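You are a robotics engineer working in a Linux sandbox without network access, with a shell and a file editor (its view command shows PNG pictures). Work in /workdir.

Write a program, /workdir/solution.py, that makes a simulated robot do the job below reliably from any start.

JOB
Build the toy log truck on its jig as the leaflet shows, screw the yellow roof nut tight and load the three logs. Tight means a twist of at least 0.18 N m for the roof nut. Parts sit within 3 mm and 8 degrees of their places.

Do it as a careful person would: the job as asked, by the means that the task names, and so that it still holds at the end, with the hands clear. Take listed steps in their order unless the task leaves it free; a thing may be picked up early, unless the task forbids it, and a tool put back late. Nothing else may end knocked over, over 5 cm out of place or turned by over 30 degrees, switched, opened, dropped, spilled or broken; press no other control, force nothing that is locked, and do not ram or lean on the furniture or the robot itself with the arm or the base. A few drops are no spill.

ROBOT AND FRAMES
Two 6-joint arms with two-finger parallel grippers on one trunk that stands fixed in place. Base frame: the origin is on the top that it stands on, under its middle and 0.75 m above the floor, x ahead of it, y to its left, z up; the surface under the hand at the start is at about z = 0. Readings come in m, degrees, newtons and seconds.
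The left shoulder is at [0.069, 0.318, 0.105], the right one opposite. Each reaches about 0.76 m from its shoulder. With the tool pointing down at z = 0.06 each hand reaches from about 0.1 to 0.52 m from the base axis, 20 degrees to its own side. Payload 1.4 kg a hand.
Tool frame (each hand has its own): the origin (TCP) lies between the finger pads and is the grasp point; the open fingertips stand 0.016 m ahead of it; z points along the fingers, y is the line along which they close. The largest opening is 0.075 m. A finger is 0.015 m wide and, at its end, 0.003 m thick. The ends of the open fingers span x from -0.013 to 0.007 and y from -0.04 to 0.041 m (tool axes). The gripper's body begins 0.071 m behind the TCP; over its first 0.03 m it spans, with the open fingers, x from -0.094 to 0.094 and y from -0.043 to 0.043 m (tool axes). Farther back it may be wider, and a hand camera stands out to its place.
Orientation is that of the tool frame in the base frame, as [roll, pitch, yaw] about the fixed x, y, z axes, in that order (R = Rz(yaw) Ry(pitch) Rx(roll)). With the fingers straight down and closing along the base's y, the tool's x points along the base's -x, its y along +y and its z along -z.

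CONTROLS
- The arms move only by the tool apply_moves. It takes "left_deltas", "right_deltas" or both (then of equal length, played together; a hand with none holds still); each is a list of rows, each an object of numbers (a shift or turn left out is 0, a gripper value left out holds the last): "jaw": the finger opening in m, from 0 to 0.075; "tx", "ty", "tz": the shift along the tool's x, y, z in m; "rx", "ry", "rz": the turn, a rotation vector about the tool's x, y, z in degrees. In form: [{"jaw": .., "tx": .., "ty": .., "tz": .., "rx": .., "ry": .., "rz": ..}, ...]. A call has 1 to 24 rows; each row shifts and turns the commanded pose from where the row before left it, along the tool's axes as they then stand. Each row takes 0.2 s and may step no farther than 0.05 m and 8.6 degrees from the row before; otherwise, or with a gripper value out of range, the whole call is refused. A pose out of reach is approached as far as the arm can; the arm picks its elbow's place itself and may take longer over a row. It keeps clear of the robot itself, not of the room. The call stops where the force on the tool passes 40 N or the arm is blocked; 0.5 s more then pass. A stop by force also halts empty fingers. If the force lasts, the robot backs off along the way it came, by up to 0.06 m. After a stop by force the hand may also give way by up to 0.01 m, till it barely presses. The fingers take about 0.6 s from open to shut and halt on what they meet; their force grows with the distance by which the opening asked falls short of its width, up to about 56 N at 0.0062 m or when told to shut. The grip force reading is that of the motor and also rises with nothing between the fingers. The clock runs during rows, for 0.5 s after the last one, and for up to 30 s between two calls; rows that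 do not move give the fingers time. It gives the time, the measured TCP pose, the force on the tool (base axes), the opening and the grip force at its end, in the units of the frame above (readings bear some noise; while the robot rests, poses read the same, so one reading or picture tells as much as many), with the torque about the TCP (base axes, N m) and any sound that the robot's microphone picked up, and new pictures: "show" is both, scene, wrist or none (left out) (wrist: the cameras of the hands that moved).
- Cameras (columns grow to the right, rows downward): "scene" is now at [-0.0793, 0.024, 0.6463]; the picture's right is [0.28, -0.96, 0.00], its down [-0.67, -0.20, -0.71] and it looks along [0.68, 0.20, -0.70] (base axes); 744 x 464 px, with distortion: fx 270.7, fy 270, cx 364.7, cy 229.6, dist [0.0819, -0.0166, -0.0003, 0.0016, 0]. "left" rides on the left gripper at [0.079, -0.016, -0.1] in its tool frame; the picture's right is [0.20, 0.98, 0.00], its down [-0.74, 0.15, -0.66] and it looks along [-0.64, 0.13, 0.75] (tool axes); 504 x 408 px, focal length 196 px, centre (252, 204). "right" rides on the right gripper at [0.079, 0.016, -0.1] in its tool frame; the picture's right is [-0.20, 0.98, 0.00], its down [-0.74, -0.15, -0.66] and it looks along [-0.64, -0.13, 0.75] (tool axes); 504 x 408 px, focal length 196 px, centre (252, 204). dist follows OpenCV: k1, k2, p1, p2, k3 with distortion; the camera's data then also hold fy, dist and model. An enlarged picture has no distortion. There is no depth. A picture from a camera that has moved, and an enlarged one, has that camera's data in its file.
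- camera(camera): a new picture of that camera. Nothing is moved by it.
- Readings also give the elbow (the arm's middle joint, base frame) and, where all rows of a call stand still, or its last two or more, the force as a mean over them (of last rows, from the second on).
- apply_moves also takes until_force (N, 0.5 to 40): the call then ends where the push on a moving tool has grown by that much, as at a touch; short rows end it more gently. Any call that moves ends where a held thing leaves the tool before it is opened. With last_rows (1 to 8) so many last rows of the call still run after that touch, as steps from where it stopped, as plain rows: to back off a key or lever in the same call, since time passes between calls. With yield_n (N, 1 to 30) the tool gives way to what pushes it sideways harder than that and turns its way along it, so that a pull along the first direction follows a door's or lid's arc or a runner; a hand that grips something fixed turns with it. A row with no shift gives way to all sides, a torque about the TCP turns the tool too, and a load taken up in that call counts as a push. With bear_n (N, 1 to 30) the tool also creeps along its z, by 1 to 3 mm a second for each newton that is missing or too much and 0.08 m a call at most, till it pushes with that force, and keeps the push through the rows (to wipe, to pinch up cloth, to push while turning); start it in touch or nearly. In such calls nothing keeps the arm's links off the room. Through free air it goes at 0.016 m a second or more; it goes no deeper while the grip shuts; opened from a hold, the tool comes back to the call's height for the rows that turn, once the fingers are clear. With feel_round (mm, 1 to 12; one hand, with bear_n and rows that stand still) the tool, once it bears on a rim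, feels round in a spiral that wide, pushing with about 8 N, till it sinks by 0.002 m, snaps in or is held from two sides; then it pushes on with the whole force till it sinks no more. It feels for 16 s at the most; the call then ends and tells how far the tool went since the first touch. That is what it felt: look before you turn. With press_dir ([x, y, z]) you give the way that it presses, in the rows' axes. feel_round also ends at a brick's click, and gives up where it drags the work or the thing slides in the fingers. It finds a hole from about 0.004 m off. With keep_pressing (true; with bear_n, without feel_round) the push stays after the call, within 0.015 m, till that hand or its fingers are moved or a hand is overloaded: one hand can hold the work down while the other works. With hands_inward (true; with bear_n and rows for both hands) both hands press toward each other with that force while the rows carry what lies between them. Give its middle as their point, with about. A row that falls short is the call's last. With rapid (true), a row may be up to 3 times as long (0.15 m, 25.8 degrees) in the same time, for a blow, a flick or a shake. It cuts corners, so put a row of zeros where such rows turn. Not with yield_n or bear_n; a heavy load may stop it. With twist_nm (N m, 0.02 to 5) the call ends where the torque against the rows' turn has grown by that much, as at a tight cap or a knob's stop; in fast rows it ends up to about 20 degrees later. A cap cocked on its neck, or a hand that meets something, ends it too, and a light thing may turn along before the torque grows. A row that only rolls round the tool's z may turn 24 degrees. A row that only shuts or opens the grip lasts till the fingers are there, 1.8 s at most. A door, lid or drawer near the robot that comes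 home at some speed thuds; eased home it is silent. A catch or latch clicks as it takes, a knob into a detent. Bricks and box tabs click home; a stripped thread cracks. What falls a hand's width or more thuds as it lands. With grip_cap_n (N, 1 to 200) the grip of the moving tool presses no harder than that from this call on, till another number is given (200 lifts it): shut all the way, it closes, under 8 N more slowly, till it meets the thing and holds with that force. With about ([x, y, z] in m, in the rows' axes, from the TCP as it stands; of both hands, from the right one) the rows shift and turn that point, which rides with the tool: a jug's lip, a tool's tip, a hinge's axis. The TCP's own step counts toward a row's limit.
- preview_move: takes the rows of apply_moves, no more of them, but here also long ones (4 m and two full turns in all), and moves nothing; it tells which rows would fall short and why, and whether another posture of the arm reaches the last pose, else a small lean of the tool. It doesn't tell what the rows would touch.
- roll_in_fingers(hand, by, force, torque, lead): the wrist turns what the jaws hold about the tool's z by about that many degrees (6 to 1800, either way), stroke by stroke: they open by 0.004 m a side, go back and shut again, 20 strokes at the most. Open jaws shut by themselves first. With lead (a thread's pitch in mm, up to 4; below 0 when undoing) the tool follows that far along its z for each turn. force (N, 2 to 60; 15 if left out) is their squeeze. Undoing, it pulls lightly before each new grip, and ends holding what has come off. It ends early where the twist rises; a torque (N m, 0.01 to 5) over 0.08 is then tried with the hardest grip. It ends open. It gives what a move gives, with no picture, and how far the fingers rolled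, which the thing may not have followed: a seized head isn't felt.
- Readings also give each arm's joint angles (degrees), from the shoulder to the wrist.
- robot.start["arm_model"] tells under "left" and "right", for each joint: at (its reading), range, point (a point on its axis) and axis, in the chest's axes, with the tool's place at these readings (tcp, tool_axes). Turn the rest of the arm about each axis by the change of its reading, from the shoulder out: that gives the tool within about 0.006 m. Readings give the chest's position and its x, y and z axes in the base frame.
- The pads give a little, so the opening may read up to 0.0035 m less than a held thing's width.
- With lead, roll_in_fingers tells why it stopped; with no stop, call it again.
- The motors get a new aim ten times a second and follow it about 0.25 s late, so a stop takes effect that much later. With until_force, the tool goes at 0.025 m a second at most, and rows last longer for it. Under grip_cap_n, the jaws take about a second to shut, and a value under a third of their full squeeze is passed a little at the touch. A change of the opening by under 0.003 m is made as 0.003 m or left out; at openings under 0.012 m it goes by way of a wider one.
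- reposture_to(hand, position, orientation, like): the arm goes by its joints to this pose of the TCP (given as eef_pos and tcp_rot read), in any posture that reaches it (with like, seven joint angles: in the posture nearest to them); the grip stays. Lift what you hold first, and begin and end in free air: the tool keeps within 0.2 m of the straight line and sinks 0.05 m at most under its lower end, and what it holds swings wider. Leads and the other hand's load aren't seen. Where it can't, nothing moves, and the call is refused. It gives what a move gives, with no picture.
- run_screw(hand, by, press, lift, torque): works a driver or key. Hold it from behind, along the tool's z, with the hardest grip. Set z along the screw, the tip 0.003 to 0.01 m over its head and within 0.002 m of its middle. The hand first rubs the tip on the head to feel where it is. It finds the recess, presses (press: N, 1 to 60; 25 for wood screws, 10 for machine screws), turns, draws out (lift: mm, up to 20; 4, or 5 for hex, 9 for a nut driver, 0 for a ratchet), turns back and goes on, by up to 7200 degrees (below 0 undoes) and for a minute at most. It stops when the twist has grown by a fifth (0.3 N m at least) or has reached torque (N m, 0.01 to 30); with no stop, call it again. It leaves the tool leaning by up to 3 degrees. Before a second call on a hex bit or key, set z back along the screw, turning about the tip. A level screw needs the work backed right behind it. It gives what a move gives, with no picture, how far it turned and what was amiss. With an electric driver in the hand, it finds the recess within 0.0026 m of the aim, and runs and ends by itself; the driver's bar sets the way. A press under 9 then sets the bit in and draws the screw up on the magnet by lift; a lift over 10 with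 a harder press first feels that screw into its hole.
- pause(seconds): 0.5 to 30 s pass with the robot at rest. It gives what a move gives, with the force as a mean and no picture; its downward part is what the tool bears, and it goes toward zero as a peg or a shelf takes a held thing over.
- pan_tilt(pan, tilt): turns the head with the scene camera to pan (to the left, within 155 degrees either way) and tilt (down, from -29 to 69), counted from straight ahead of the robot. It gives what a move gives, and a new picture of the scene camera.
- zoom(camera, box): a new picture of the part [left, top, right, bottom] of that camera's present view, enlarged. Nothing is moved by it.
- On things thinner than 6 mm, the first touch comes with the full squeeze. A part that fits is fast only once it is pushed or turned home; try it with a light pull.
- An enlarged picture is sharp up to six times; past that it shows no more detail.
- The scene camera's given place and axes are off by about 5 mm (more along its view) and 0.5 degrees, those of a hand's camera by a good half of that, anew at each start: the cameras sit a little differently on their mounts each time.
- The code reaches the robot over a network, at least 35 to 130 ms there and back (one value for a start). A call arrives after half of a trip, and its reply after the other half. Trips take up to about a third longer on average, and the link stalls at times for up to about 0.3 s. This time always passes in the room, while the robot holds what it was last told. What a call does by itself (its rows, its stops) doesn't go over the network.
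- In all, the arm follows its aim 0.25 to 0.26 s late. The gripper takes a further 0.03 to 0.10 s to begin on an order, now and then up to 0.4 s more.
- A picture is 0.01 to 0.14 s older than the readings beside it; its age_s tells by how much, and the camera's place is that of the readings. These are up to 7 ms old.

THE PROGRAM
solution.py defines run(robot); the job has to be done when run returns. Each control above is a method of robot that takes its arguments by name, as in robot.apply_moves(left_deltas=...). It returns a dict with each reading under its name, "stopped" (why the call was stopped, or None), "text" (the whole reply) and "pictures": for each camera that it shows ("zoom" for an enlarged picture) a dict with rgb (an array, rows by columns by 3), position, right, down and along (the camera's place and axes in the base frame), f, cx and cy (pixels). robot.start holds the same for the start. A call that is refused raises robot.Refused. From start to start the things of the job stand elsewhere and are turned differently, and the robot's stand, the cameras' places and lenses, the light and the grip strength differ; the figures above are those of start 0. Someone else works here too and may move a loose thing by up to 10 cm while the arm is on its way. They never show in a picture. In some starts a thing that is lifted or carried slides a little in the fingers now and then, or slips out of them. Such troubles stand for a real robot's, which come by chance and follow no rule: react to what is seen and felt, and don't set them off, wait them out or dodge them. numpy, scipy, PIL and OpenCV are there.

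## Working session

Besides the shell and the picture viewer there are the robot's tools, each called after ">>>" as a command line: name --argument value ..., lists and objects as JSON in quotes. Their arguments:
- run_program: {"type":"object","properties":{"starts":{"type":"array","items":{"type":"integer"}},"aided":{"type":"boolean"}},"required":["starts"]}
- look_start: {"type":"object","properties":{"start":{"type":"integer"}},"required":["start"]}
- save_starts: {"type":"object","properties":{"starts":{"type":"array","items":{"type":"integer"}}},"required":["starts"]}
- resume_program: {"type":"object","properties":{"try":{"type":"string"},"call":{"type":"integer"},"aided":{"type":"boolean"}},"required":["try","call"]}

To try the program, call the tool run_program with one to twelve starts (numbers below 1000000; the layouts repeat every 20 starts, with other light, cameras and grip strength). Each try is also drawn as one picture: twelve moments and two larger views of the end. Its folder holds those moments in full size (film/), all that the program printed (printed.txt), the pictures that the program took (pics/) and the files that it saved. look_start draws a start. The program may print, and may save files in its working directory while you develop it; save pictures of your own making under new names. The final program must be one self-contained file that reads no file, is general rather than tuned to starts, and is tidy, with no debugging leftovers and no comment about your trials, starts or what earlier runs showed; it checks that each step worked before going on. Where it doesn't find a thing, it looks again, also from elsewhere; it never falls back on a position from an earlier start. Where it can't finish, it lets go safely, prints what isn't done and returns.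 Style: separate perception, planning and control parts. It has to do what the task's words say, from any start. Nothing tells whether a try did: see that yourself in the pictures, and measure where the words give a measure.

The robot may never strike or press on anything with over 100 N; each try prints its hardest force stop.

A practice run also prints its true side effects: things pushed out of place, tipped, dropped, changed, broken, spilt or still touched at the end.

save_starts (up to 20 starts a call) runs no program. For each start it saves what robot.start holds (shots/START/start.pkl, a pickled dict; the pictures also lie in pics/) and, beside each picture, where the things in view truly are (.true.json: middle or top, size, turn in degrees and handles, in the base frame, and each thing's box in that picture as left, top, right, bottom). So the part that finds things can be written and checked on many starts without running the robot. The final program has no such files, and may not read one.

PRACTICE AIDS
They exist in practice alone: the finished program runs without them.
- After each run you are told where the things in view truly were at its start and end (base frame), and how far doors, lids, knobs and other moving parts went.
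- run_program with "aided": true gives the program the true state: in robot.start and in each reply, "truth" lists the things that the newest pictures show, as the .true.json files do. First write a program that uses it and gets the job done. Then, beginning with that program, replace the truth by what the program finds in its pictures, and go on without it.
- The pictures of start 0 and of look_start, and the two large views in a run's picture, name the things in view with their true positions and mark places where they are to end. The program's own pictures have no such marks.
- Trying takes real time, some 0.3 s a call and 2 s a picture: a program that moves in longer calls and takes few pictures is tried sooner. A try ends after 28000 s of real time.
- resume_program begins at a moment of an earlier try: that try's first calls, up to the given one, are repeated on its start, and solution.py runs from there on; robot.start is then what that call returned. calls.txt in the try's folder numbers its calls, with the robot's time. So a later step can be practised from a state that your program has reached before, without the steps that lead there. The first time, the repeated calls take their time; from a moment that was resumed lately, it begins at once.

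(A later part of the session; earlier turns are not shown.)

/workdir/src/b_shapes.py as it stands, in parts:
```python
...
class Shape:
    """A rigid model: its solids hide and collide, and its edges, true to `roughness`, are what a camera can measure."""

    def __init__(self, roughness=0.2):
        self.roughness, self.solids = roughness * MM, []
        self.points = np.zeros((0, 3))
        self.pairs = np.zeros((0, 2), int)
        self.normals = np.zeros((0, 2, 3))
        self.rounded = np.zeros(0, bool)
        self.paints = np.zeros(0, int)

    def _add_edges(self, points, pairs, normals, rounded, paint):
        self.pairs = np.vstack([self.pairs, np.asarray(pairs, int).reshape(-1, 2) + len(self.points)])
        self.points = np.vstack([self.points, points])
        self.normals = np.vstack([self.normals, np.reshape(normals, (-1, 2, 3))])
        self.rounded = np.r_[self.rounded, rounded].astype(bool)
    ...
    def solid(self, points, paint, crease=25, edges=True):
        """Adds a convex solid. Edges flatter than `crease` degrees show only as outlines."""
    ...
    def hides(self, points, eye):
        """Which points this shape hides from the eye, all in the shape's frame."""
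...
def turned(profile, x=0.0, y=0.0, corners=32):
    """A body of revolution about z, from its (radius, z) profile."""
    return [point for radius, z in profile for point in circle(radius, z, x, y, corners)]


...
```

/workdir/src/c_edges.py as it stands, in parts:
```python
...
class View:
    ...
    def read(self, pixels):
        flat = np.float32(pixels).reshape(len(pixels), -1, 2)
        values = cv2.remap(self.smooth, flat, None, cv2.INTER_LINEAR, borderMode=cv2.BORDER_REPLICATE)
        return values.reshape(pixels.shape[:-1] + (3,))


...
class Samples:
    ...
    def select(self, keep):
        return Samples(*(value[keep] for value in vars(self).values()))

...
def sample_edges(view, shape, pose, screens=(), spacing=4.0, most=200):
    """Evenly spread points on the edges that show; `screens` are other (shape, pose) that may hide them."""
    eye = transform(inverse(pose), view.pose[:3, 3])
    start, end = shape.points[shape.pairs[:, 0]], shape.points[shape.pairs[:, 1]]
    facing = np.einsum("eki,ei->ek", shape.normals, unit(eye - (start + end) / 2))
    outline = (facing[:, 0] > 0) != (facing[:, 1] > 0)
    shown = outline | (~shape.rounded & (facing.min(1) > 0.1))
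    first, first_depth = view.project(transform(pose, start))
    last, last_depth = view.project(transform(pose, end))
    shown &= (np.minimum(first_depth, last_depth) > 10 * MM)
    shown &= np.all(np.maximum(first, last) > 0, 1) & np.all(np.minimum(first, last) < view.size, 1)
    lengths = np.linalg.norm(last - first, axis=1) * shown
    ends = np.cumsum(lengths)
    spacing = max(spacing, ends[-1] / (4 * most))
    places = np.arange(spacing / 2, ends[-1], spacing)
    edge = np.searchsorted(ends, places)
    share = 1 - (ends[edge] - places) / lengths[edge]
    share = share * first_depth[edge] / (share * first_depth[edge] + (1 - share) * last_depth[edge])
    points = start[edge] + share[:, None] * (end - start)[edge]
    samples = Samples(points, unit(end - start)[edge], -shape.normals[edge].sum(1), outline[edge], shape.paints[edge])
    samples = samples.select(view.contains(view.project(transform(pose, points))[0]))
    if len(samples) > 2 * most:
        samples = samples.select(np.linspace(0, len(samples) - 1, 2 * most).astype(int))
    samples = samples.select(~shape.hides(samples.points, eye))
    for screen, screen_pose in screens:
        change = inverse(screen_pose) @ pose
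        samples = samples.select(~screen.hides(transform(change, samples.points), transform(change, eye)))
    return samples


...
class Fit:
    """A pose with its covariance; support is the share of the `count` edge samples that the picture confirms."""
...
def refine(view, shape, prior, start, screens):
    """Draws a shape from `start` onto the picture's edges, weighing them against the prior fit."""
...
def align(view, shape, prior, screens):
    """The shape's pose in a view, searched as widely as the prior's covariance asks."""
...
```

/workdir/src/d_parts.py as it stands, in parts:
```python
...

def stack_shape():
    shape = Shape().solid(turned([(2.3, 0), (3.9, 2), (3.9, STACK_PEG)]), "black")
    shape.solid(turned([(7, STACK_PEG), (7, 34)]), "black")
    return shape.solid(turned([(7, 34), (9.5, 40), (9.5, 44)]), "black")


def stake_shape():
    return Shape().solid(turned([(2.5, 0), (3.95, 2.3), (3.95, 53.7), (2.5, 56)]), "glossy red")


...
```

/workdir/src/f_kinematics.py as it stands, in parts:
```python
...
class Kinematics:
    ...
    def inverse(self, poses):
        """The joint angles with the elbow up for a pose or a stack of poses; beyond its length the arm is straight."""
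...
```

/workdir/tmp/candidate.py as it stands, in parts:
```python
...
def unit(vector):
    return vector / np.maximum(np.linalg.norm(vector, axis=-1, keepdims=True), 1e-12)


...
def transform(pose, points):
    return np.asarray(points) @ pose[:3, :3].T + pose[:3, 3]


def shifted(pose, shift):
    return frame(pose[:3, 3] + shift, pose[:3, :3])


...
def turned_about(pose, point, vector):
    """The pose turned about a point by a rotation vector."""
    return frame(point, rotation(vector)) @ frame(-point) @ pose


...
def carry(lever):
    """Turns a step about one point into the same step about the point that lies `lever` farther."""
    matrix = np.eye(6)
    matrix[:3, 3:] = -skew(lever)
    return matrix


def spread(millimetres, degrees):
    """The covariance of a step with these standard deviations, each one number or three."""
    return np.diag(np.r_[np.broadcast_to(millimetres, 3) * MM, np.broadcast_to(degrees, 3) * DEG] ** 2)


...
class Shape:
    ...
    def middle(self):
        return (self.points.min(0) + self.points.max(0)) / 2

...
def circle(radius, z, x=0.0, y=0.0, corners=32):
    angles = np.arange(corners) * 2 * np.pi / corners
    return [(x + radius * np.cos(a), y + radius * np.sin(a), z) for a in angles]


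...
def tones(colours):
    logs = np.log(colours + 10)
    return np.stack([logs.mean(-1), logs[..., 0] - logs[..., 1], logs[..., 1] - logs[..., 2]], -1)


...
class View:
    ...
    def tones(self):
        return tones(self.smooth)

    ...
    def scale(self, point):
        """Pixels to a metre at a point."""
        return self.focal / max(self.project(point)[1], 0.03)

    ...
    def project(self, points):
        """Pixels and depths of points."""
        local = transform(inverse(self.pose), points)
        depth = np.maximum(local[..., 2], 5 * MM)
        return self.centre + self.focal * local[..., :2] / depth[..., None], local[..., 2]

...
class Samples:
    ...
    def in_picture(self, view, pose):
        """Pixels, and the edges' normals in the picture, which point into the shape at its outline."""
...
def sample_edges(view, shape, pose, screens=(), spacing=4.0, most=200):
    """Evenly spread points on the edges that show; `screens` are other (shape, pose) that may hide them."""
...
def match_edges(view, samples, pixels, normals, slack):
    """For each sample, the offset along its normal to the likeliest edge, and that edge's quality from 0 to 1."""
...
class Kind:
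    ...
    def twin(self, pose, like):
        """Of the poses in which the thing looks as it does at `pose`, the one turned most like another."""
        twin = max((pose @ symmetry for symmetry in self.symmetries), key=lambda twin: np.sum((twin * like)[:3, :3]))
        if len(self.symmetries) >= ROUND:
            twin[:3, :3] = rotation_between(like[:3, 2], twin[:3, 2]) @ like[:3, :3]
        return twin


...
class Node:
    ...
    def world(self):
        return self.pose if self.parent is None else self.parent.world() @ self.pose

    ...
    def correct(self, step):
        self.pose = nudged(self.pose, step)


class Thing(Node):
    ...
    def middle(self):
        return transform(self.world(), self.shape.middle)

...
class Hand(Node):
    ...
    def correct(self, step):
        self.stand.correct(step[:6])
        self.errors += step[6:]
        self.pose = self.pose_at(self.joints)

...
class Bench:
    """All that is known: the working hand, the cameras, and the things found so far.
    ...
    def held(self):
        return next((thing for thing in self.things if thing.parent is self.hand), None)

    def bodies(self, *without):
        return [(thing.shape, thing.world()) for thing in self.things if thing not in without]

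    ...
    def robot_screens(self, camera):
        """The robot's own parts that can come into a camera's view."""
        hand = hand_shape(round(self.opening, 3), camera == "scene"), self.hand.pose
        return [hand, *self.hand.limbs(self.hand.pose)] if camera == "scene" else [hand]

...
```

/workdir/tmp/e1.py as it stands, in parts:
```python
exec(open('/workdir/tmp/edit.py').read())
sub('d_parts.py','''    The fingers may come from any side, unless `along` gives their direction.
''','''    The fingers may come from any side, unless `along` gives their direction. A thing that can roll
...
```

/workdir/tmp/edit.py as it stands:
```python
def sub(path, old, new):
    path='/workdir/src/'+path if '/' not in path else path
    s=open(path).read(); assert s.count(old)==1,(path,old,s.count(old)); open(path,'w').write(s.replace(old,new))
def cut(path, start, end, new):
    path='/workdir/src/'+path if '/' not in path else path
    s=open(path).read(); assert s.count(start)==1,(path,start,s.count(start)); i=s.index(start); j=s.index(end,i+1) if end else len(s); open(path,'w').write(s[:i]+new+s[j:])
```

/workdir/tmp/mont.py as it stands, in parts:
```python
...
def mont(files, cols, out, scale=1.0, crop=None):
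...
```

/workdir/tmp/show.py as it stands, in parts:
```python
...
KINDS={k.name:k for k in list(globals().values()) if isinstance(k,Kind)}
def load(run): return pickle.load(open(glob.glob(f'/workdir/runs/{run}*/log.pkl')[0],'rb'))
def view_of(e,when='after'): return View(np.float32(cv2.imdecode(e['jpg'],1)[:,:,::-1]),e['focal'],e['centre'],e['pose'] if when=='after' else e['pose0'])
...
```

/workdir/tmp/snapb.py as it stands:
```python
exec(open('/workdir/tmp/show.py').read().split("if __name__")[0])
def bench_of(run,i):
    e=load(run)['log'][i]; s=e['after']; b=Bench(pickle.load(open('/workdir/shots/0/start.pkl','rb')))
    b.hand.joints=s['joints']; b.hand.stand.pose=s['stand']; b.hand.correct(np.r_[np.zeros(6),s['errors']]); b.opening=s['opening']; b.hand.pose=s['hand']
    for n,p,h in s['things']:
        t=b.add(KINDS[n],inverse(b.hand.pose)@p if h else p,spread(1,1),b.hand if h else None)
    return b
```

View /workdir/tmp/m.png

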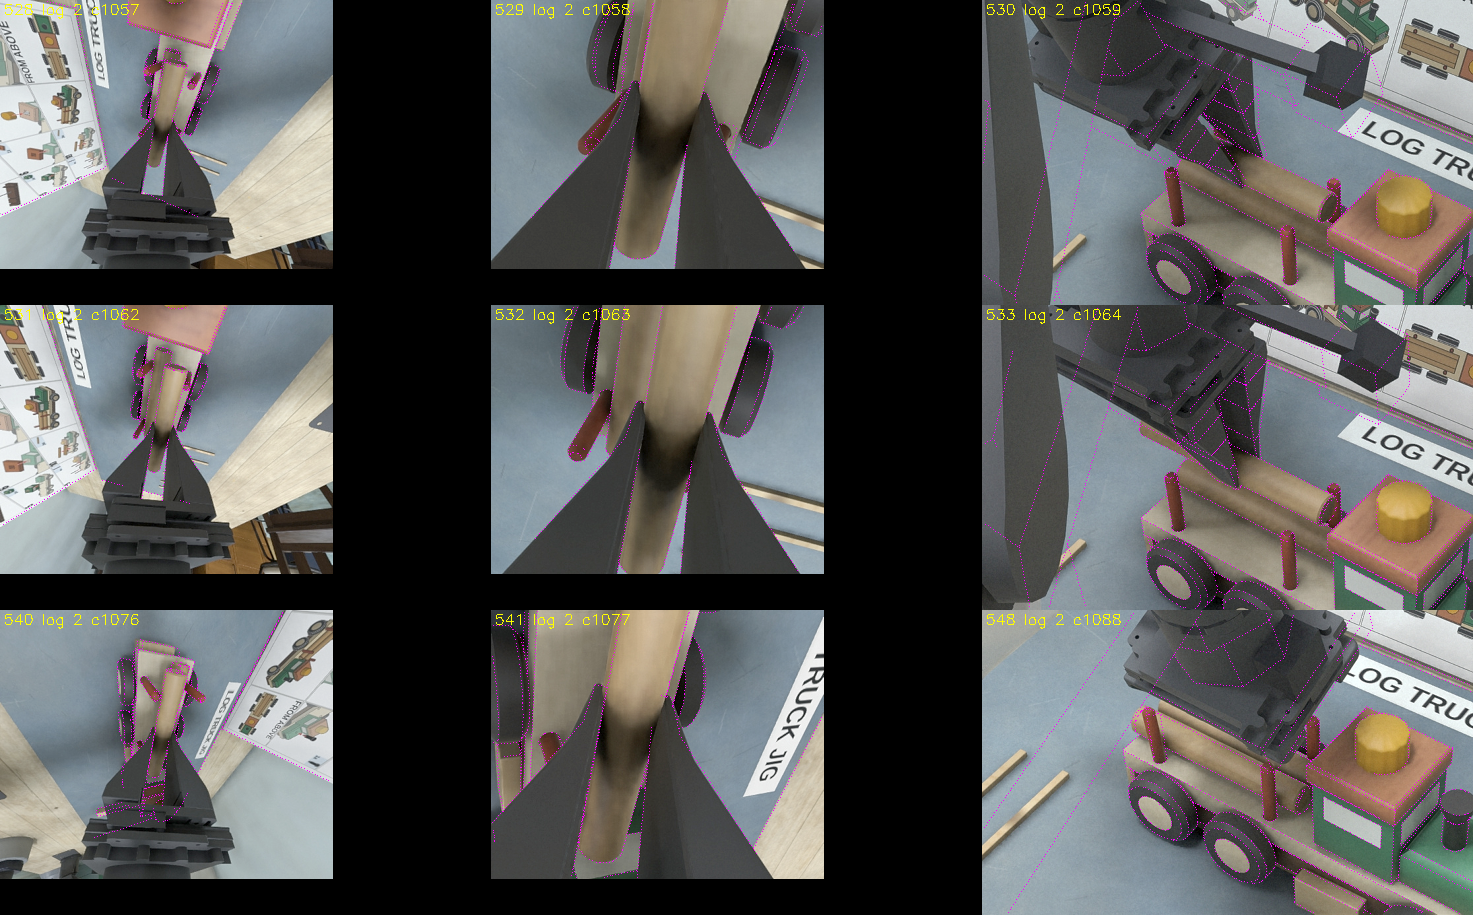

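```bash
cd /workdir; cp -r src backup/src_1320; cat tmp/show.py | head -40; cat tmp/lib.py; python3 - <<'E'
exec(open('/workdir/tmp/edit.py').read())
open('/workdir/src/c_edges.py','a').write('''

def better_pose(shape, prior, sights):
    """A pose within a wide prior that some (view, screens), taken together, bear out clearly better than its own."""
    slack = spread(0.4, 0.4)

    def evidence(pose):
        fits = [refine(view, shape, Fit(pose, slack), pose, screens) for view, screens in sights]
        return sum((fit.support - 0.35) * fit.count for fit in fits), sum(fit.count for fit in fits)

    best, (least, count) = None, evidence(prior.pose)
    least += 0.05 * count + count ** 0.5
    for first in range(len(sights)) if least < 0.5 * count else ():
        fit = prior
        for view, screens in sights[first:] + sights[:first]:
            fit = align(view, shape, Fit(fit.pose, fit.spread + slack / 4), screens)
        if (score := evidence(fit.pose)[0]) > max(least, 0.1 * count):
            best, least = fit.pose, score
    return best
''')
sub('b_shapes.py','''    """A rigid model: its solids hide and collide, and its edges, true to `roughness`, are what a camera can measure."""

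    def __init__(self, roughness=0.2):
        self.roughness, self.solids = roughness * MM, []''','''    """A rigid model: its solids hide and collide, and its edges, true to `roughness`, are what a camera can measure.

    Of a `dark` shape only the outline shows.
    """

    def __init__(self, roughness=0.2, dark=False):
        self.roughness, self.dark, self.solids = roughness * MM, dark, []''')
sub('c_edges.py','''    samples = samples.select(~shape.hides(samples.points, eye))
''','''    samples = samples.select(~shape.hides(samples.points, eye))
    if shape.dark:
        beside = samples.points - 0.3 * MM * unit(samples.inward)
        samples = samples.select(samples.outline & ~shape.hides(2 * beside - eye, eye))
''')
sub('d_parts.py','shape = Shape().solid(turned([(2.3, 0)','shape = Shape(dark=True).solid(turned([(2.3, 0)')
E
```

```text
# show.py RUN cols scale idx...   (idx: n, nb = before fit, nr = raw)
exec(open('/workdir/tmp/lib.py').read())
KINDS={k.name:k for k in list(globals().values()) if isinstance(k,Kind)}
def load(run): return pickle.load(open(glob.glob(f'/workdir/runs/{run}*/log.pkl')[0],'rb'))
def view_of(e,when='after'): return View(np.float32(cv2.imdecode(e['jpg'],1)[:,:,::-1]),e['focal'],e['centre'],e['pose'] if when=='after' else e['pose0'])
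def render(e,mode,scale):
    when='before' if mode=='b' else 'after'; v=view_of(e,when); s=e[when]
    items=[(KINDS[n].shape,p) for n,p,h in s['things']]+[(finger_shape(s['opening']),s['hand'])]
    if e['camera']=='scene' and mode!='r':
        b=Bench(pickle.load(open('/workdir/shots/0/start.pkl','rb'))); b.hand.joints=s['joints']; b.hand.stand.pose=s.get('stand',np.eye(4)); b.hand.correct(np.r_[np.zeros(6),s['errors']]); b.opening=s['opening']; items=items[:-1]+b.robot_screens('scene')
    im=draw(v,[] if mode=='r' else items,scale)
    cv2.putText(im,f"{e['i']}{mode} {e['tag']} c{e['call']}",(3,14),0,0.5,(0,255,255),1); return im
if __name__=='__main__' and len(sys.argv)>4:
    L=load(sys.argv[1])['log']; ims=[]
    for a in sys.argv[4:]:
        mode=a[-1] if a[-1] in 'br' else ''; ims.append(render(L[int(a.rstrip('br'))],mode,float(sys.argv[3])))
    mont(ims,int(sys.argv[2]),'/workdir/tmp/m.png')
import sys,pickle,json,glob,time
sys.path.insert(0,'/workdir/tmp')
for _f in sorted(glob.glob('/workdir/src/*.py')): exec(compile(open(_f).read(),_f,'exec'))
from mont import mont
np.set_printoptions(precision=4, suppress=True, linewidth=200)
def campose(z): return frame(z['position'],Rotation.from_matrix(np.array([z['right'],z['down'],z['along']]).T).as_matrix())
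def P(x,y,z,yaw): return frame([x,y,z],rotation(Z*yaw*DEG))
def draw(view,items,scale=1,screens=True,gamma=0.75):
    im=cv2.resize((255*(view.rgb[:,:,::-1].clip(0,255)/255)**gamma).astype('u1'),None,fx=scale,fy=scale,interpolation=cv2.INTER_CUBIC)
    for k,(s,p) in enumerate(items):
        if not len(s.pairs): continue
        sm=sample_edges(view,s,p,[it for j,it in enumerate(items) if j!=k] if screens else (),spacing=3/scale,most=3000)
        px=view.project(transform(p,sm.points))[0]
        for u,v in (px+.5)*scale: im[int(v),int(u)]=(255,0,255)
    return im
```

```bash
cd /workdir; cat > tmp/t_jump.py <<'E'
exec(open('/workdir/tmp/snapb.py').read())
import collections
stats=collections.defaultdict(lambda: collections.defaultdict(list))
ST=pickle.load(open('/workdir/shots/0/start.pkl','rb'))
def bench_at(s):
    b=Bench(ST); b.hand.joints=s['joints']; b.hand.stand.pose=s['stand']; b.hand.correct(np.r_[np.zeros(6),s['errors']]); b.opening=s['opening']; b.hand.pose=s['hand']
    for n,p,h in s['things']: b.add(KINDS[n],inverse(b.hand.pose)@p if h else p,spread(1,1),b.hand if h else None)
    return b
every=int(sys.argv[1]); t0=time.time(); k=0
for run in sys.argv[2:]:
    L=load(run)['log']
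    for i in range(len(L)-2):
        E=L[i:i+3]
        if [e['camera'] for e in E]!=['left','left','scene'] or E[2]['call']-E[0]['call']!=2: continue
        s=E[2]['after']; b=bench_at(s); t=b.held()
        if t is None: continue
        k+=1
        if k%every: continue
        sights=[]
        for e in E:
            v=view_of(e); v.pose=s['scene'] if e['camera']=='scene' else s['hand']@s['mount']
            sights.append((v,b.bodies(t,b.one(MAT))+b.robot_screens(e['camera'])))
        R=block_diag(*[b.hand.pose[:3,:3]]*2)@carry(t.pose[:3,3]); doubt=R@SLIPPED@R.T; true=t.world(); tcp=b.hand.pose[:3,3]; y=b.hand.pose[:3,1]
        up=unit(Z-y*y[2])
        for name,pose in (('none',true),('down5',shifted(true,up*5*MM)),('down3',shifted(true,up*3*MM)),('turn',turned_about(true,tcp,y*8*DEG))):
            p=better_pose(t.shape,Fit(pose,doubt),sights)
            if p is None: stats[t.kind.name][name].append(np.nan); continue
            err=np.linalg.norm(transform(t.kind.twin(p,true),t.shape.probes)-transform(true,t.shape.probes),axis=1).max()/MM
            stats[t.kind.name][name].append(err)
            if name=='none': print(run,i,t.kind.name,'jump',round(err,1))
for n,d in stats.items():
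    print(f'{n:14}',' | '.join(f"{name}: n{len(v)} kept {np.isnan(v).sum()} ok {(np.array(v)<2).sum()} bad {(np.array(v)>=2).sum()}" for name,v in d.items()))
print(time.time()-t0)
E
(python3 tmp/t_jump.py 3 027_start2 027_start5 > tmp/o1.txt 2>&1 &  python3 tmp/t_jump.py 3 027_start3 027_start10 > tmp/o2.txt 2>&1; wait); cat tmp/o1.txt tmp/o2.txt
```

```text
027_start5 531 log jump 2.7
wheel set      none: n10 kept 10 ok 0 bad 0 | down5: n10 kept 0 ok 10 bad 0 | down3: n10 kept 0 ok 10 bad 0 | turn: n10 kept 0 ok 10 bad 0
deck           none: n6 kept 6 ok 0 bad 0 | down5: n6 kept 0 ok 6 bad 0 | down3: n6 kept 0 ok 6 bad 0 | turn: n6 kept 0 ok 6 bad 0
hood           none: n4 kept 4 ok 0 bad 0 | down5: n4 kept 0 ok 4 bad 0 | down3: n4 kept 0 ok 4 bad 0 | turn: n4 kept 0 ok 4 bad 0
cab            none: n7 kept 7 ok 0 bad 0 | down5: n7 kept 0 ok 7 bad 0 | down3: n7 kept 0 ok 7 bad 0 | turn: n7 kept 0 ok 7 bad 0
roof           none: n2 kept 2 ok 0 bad 0 | down5: n2 kept 0 ok 2 bad 0 | down3: n2 kept 0 ok 2 bad 0 | turn: n2 kept 0 ok 2 bad 0
roof nut       none: n3 kept 3 ok 0 bad 0 | down5: n3 kept 0 ok 3 bad 0 | down3: n3 kept 0 ok 3 bad 0 | turn: n3 kept 0 ok 1 bad 2
exhaust stack  none: n6 kept 6 ok 0 bad 0 | down5: n6 kept 5 ok 1 bad 0 | down3: n6 kept 5 ok 1 bad 0 | turn: n6 kept 5 ok 1 bad 0
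stake          none: n7 kept 7 ok 0 bad 0 | down5: n7 kept 1 ok 5 bad 1 | down3: n7 kept 1 ok 6 bad 0 | turn: n7 kept 1 ok 4 bad 2
log            none: n4 kept 3 ok 0 bad 1 | down5: n4 kept 0 ok 3 bad 1 | down3: n4 kept 0 ok 2 bad 2 | turn: n4 kept 0 ok 2 bad 2
119.76037454605103
wheel set      none: n9 kept 9 ok 0 bad 0 | down5: n9 kept 0 ok 9 bad 0 | down3: n9 kept 0 ok 9 bad 0 | turn: n9 kept 0 ok 9 bad 0
deck           none: n9 kept 9 ok 0 bad 0 | down5: n9 kept 0 ok 9 bad 0 | down3: n9 kept 0 ok 9 bad 0 | turn: n9 kept 0 ok 9 bad 0
hood           none: n3 kept 3 ok 0 bad 0 | down5: n3 kept 1 ok 2 bad 0 | down3: n3 kept 0 ok 3 bad 0 | turn: n3 kept 0 ok 3 bad 0
cab            none: n14 kept 14 ok 0 bad 0 | down5: n14 kept 0 ok 14 bad 0 | down3: n14 kept 0 ok 14 bad 0 | turn: n14 kept 0 ok 14 bad 0
roof           none: n3 kept 3 ok 0 bad 0 | down5: n3 kept 0 ok 3 bad 0 | down3: n3 kept 0 ok 3 bad 0 | turn: n3 kept 1 ok 2 bad 0
roof nut       none: n2 kept 2 ok 0 bad 0 | down5: n2 kept 0 ok 2 bad 0 | down3: n2 kept 0 ok 2 bad 0 | turn: n2 kept 0 ok 2 bad 0
exhaust stack  none: n6 kept 6 ok 0 bad 0 | down5: n6 kept 0 ok 5 bad 1 | down3: n6 kept 0 ok 6 bad 0 | turn: n6 kept 1 ok 5 bad 0
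stake          none: n15 kept 15 ok 0 bad 0 | down5: n15 kept 4 ok 10 bad 1 | down3: n15 kept 3 ok 11 bad 1 | turn: n15 kept 0 ok 14 bad 1
log            none: n14 kept 14 ok 0 bad 0 | down5: n14 kept 0 ok 14 bad 0 | down3: n14 kept 0 ok 14 bad 0 | turn: n14 kept 0 ok 14 bad 0
171.3629927635193
```

```bash
cd /workdir; cat > tmp/t_jump2.py <<'E'
src=open('/workdir/tmp/t_jump.py').read()
exec(src.split("every=")[0])
def gains(shape, prior, sights):
    slack = spread(0.4, 0.4)
    def evidence(pose):
        fits = [refine(view, shape, Fit(pose, slack), pose, screens) for view, screens in sights]
        return sum((fit.support - 0.35) * fit.count for fit in fits), sum(fit.count for fit in fits)
    e0,count=evidence(prior.pose); out=[]
    for first in range(len(sights)):
        fit = prior
        for view, screens in sights[first:] + sights[:first]: fit = align(view, shape, Fit(fit.pose, fit.spread + slack / 4), screens)
        out.append((evidence(fit.pose)[0]-e0,fit.pose))
    return e0,count,max(out,key=lambda o:o[0])
res=collections.defaultdict(list)
for run in sys.argv[1:]:
    L=load(run)['log']
    for i in range(len(L)-2):
        E=L[i:i+3]
        if [e['camera'] for e in E]!=['left','left','scene'] or E[2]['call']-E[0]['call']!=2: continue
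        s=E[2]['after']; b=bench_at(s); t=b.held()
        if t is None or t.kind not in (STAKE,LOG,STACK,NUT): continue
        sights=[]
        for e in E:
            v=view_of(e); v.pose=s['scene'] if e['camera']=='scene' else s['hand']@s['mount']
            sights.append((v,b.bodies(t,b.one(MAT))+b.robot_screens(e['camera'])))
        R=block_diag(*[b.hand.pose[:3,:3]]*2)@carry(t.pose[:3,3]); doubt=R@SLIPPED@R.T; true=t.world(); y=b.hand.pose[:3,1]; up=unit(Z-y*y[2])
        for name,pose in (('none',true),('down5',shifted(true,up*5*MM))):
            e0,c,(g,p)=gains(t.shape,Fit(pose,doubt),sights)
            err=np.linalg.norm(transform(t.kind.twin(p,true),t.shape.probes)-transform(true,t.shape.probes),axis=1).max()/MM
            res[t.kind.name,name].append((g/(0.05*c+c**.5),err,e0/c+.35,c,i))
np.set_printoptions(precision=2,linewidth=250)
for k,v in res.items():
    v=np.array(v)
    if k[1]=='none': print(k,'n',len(v),'support',np.percentile(v[:,2],(10,50)),'count',np.percentile(v[:,3],(10,50)),'false gains',np.sort(v[v[:,1]>2,0])[::-1][:6])
    else: print(k,'true gains',np.sort(v[v[:,1]<2.5,0])[:8],'wrong',v[v[:,1]>=2.5][:6,:2].T.round(1).tolist())
E
(python3 tmp/t_jump2.py 027_start6 027_start8 > tmp/o1.txt 2>&1 &  python3 tmp/t_jump2.py 027_start7 027_start10 > tmp/o2.txt 2>&1; wait); cat tmp/o1.txt tmp/o2.txt
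```

```text
('roof nut', 'none') n 7 support [0.82 0.88] count [150.6 152. ] false gains []
('roof nut', 'down5') true gains [4.42 4.49 4.55 4.59 4.65 4.82 4.87] wrong [[], []]
('exhaust stack', 'none') n 17 support [0.37 0.4 ] count [ 97.6 117. ] false gains [1.03 0.62 0.62 0.53 0.53 0.4 ]
('exhaust stack', 'down5') true gains [1.33 1.51 1.92 1.94 1.95 2.   2.06 2.06] wrong [[2.2, 1.9, 2.0, 1.9, 1.8, 2.2], [7.1, 7.5, 6.6, 7.2, 7.4, 7.5]]
('stake', 'none') n 54 support [0.69 0.77] count [ 85.1 119.5] false gains [ 0.06  0.04 -0.05 -0.1  -0.13 -0.16]
('stake', 'down5') true gains [0.57 0.73 0.76 0.84 0.93 1.05 1.09 1.12] wrong [[1.5, 0.9, 1.3, 1.9, 1.4, 2.0], [3.3, 5.9, 3.5, 3.3, 3.4, 3.1]]
('log', 'none') n 39 support [0.67 0.75] count [295.6 358. ] false gains []
('log', 'down5') true gains [2.5  2.51 2.58 2.63 2.99 3.16 3.17 3.25] wrong [[], []]
('roof nut', 'none') n 6 support [0.86 0.87] count [156.  158.5] false gains []
('roof nut', 'down5') true gains [4.72 4.73 5.2  5.29 5.5  5.54] wrong [[], []]
('exhaust stack', 'none') n 16 support [0.48 0.54] count [129.5 155. ] false gains [1.51]
('exhaust stack', 'down5') true gains [2.07 2.08 2.09 2.13 2.14 2.14 2.23 2.29] wrong [[3.0], [3.7]]
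('stake', 'none') n 46 support [0.62 0.74] count [112.5 157. ] false gains [ 0.51  0.04 -0.03 -0.03 -0.12 -0.18]
('stake', 'down5') true gains [0.77 0.89 0.92 1.01 1.09 1.2  1.21 1.22] wrong [[1.8, 1.3, 1.1, 0.2, 1.1, 0.1], [2.8, 2.7, 2.8, 3.6, 3.6, 4.0]]
('log', 'none') n 47 support [0.7  0.75] count [304.2 356. ] false gains []
('log', 'down5') true gains [2.82 2.88 3.07 3.1  3.1  3.36 3.4  3.45] wrong [[], []]
```

```bash
cd /workdir; cat > tmp/t_stack.py <<'E'
exec(open('/workdir/tmp/t_jump.py').read().split("every=")[0])
ims=[]
for run in sys.argv[2:]:
    L=load(run)['log']
    for i in range(len(L)-2):
        E=L[i:i+3]
        if [e['camera'] for e in E]!=['left','left','scene'] or E[2]['call']-E[0]['call']!=2: continue
        s=E[2]['after']; b=bench_at(s); t=b.held()
        if t is None or t.kind.name!=sys.argv[1]: continue
        for e in E[1:]:
            v=view_of(e); v.pose=s['scene'] if e['camera']=='scene' else s['hand']@s['mount']
            scr=b.bodies(t,b.one(MAT))+b.robot_screens(e['camera'])
            f=refine(v,t.shape,Fit(t.world(),spread(.5,.5)),t.world(),scr)
            sm=sample_edges(v,t.shape,f.pose,scr); px,nr=sm.in_picture(v,f.pose); off,q=match_edges(v,sm,px,nr,np.full(len(px),1.5))
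            c=v.project(t.middle())[0].astype(int); r=int(t.shape.radius*v.scale(t.middle())*1.1); sc=200/r
            M=np.float32([[sc,0,200-sc*c[0]],[0,sc,200-sc*c[1]]])
            im=cv2.warpAffine((255*(v.rgb[:,:,::-1].clip(0,255)/255)**.6).astype('u1'),M,(400,400),flags=cv2.INTER_CUBIC)
            for p,qq in zip(px,q): cv2.circle(im,tuple((M@np.r_[p,1]).astype(int)),1,(0,int(255*qq),int(255*(1-qq))),-1)
            inner=v.read((px+3*nr)[:,None])[:,0]; print(run,e['i'],round(f.support,2),f.count,np.percentile(tones(inner),(10,50,90),axis=0).round(2).T.tolist())
            ims.append(im)
        break
mont(ims,4,'/workdir/tmp/m.png')
E
python3 tmp/t_stack.py "exhaust stack" 027_start6 027_start8 027_start2 027_start10
```

```text
027_start6 283 0.38 69 [[2.93, 4.3, 4.55], [-0.36, -0.06, -0.02], [-0.06, 0.02, 0.16]]
027_start6 284 0.29 24 [[3.97, 4.06, 4.31], [-0.37, -0.22, -0.06], [0.09, 0.17, 0.22]]
027_start8 289 0.41 102 [[3.03, 3.88, 4.33], [-0.26, -0.02, 0.03], [-0.04, 0.08, 0.19]]
027_start8 290 0.36 20 [[3.73, 3.83, 3.99], [-0.13, -0.06, -0.0], [0.07, 0.13, 0.2]]
027_start2 301 0.51 103 [[2.95, 3.65, 3.97], [-0.12, -0.0, 0.07], [0.03, 0.11, 0.25]]
027_start2 302 0.23 19 [[3.74, 3.92, 4.35], [-0.35, -0.11, -0.01], [0.03, 0.13, 0.24]]
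027_start10 433 0.28 109 [[3.02, 3.88, 4.38], [-0.48, -0.03, 0.03], [-0.0, 0.08, 0.25]]
027_start10 434 0.61 17 [[3.85, 3.93, 4.0], [-0.11, -0.04, -0.01], [0.04, 0.08, 0.14]]
```

View /workdir/tmp/m.png

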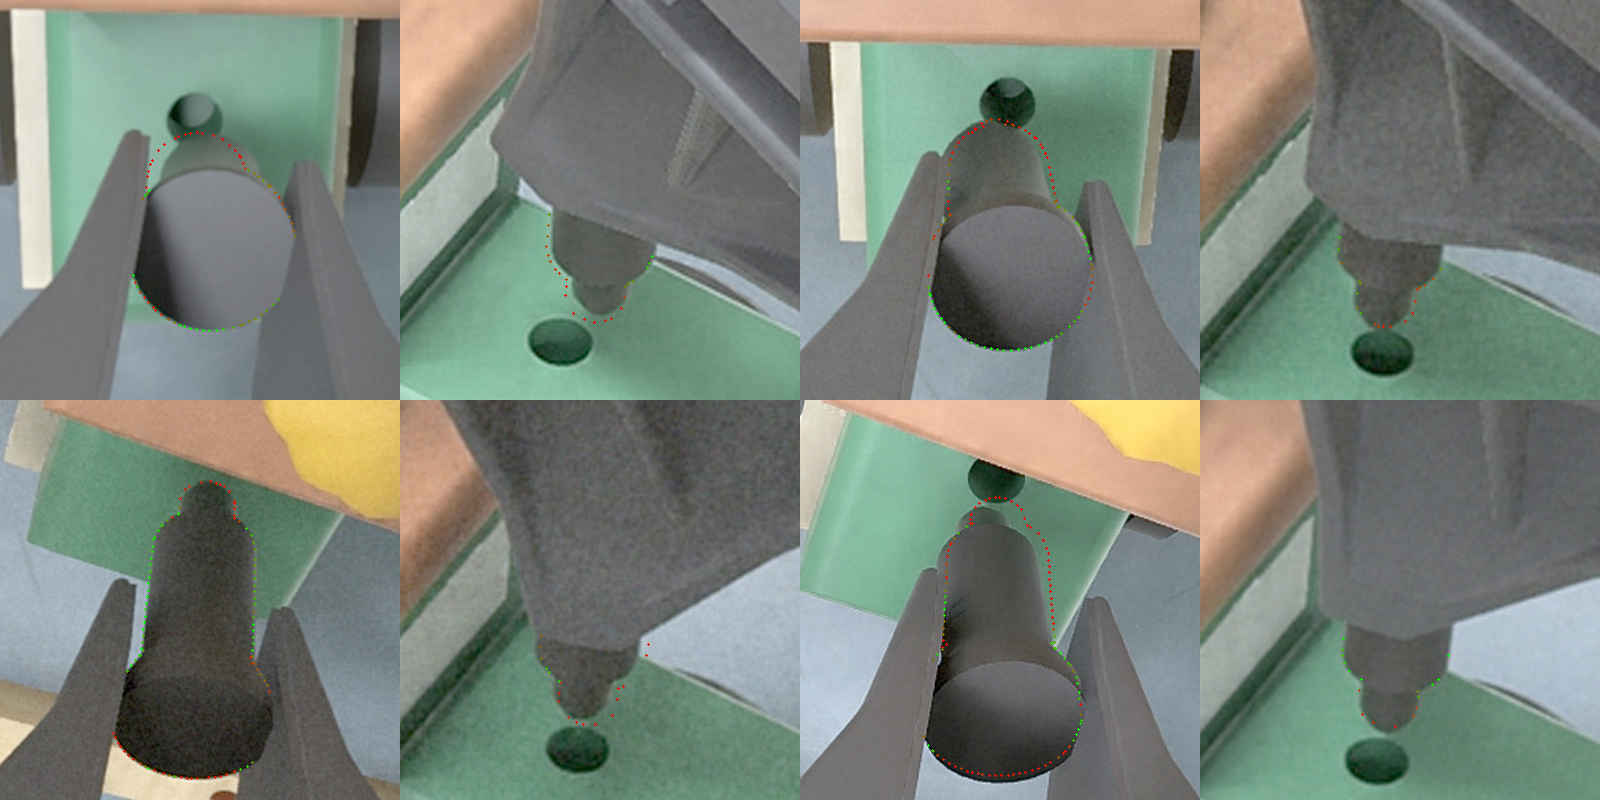

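```bash
cd /workdir; python3 - <<'E'
exec(open('/workdir/tmp/edit.py').read())
sub('b_shapes.py','''    "steel"''','''    "glossy black": ((2.0, 4.6), (-0.30, 0.10), (-0.08, 0.22)),
    "steel"''')
s=open('/workdir/src/d_parts.py').read()
a=s.index('def stack_shape'); b=s.index('def stake_shape')
open('/workdir/src/d_parts.py','w').write(s[:a]+s[a:b].replace('"black"','"glossy black"')+s[b:])
E
sed -i 's/t.kind not in (STAKE,LOG,STACK,NUT)/t.kind not in (STACK,)/; s/^res=/import os\nSTACK.shape.dark=bool(os.environ.get("DARK"))\nres=/' tmp/t_jump2.py
(DARK=1 python3 tmp/t_jump2.py 027_start6 027_start8 027_start7 027_start10 027_start3 > tmp/o1.txt 2>&1 &  python3 tmp/t_jump2.py 027_start6 027_start8 027_start7 027_start10 027_start3 > tmp/o2.txt 2>&1; wait); cat tmp/o1.txt tmp/o2.txt
```

```text
('exhaust stack', 'none') n 37 support [0.63 0.7 ] count [ 94.2 139. ] false gains [2.32 1.18 1.17 1.15 1.06 0.98]
('exhaust stack', 'down5') true gains [2.15 2.16 2.22 2.31 2.49 2.51 2.58 2.69] wrong [[3.4], [3.4]]
('exhaust stack', 'none') n 37 support [0.61 0.65] count [158. 220.] false gains [2.59 1.02 1.   0.98 0.98]
('exhaust stack', 'down5') true gains [1.84 2.01 2.09 2.12 2.16 2.51 2.61 2.63] wrong [[3.6], [3.4]]
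```

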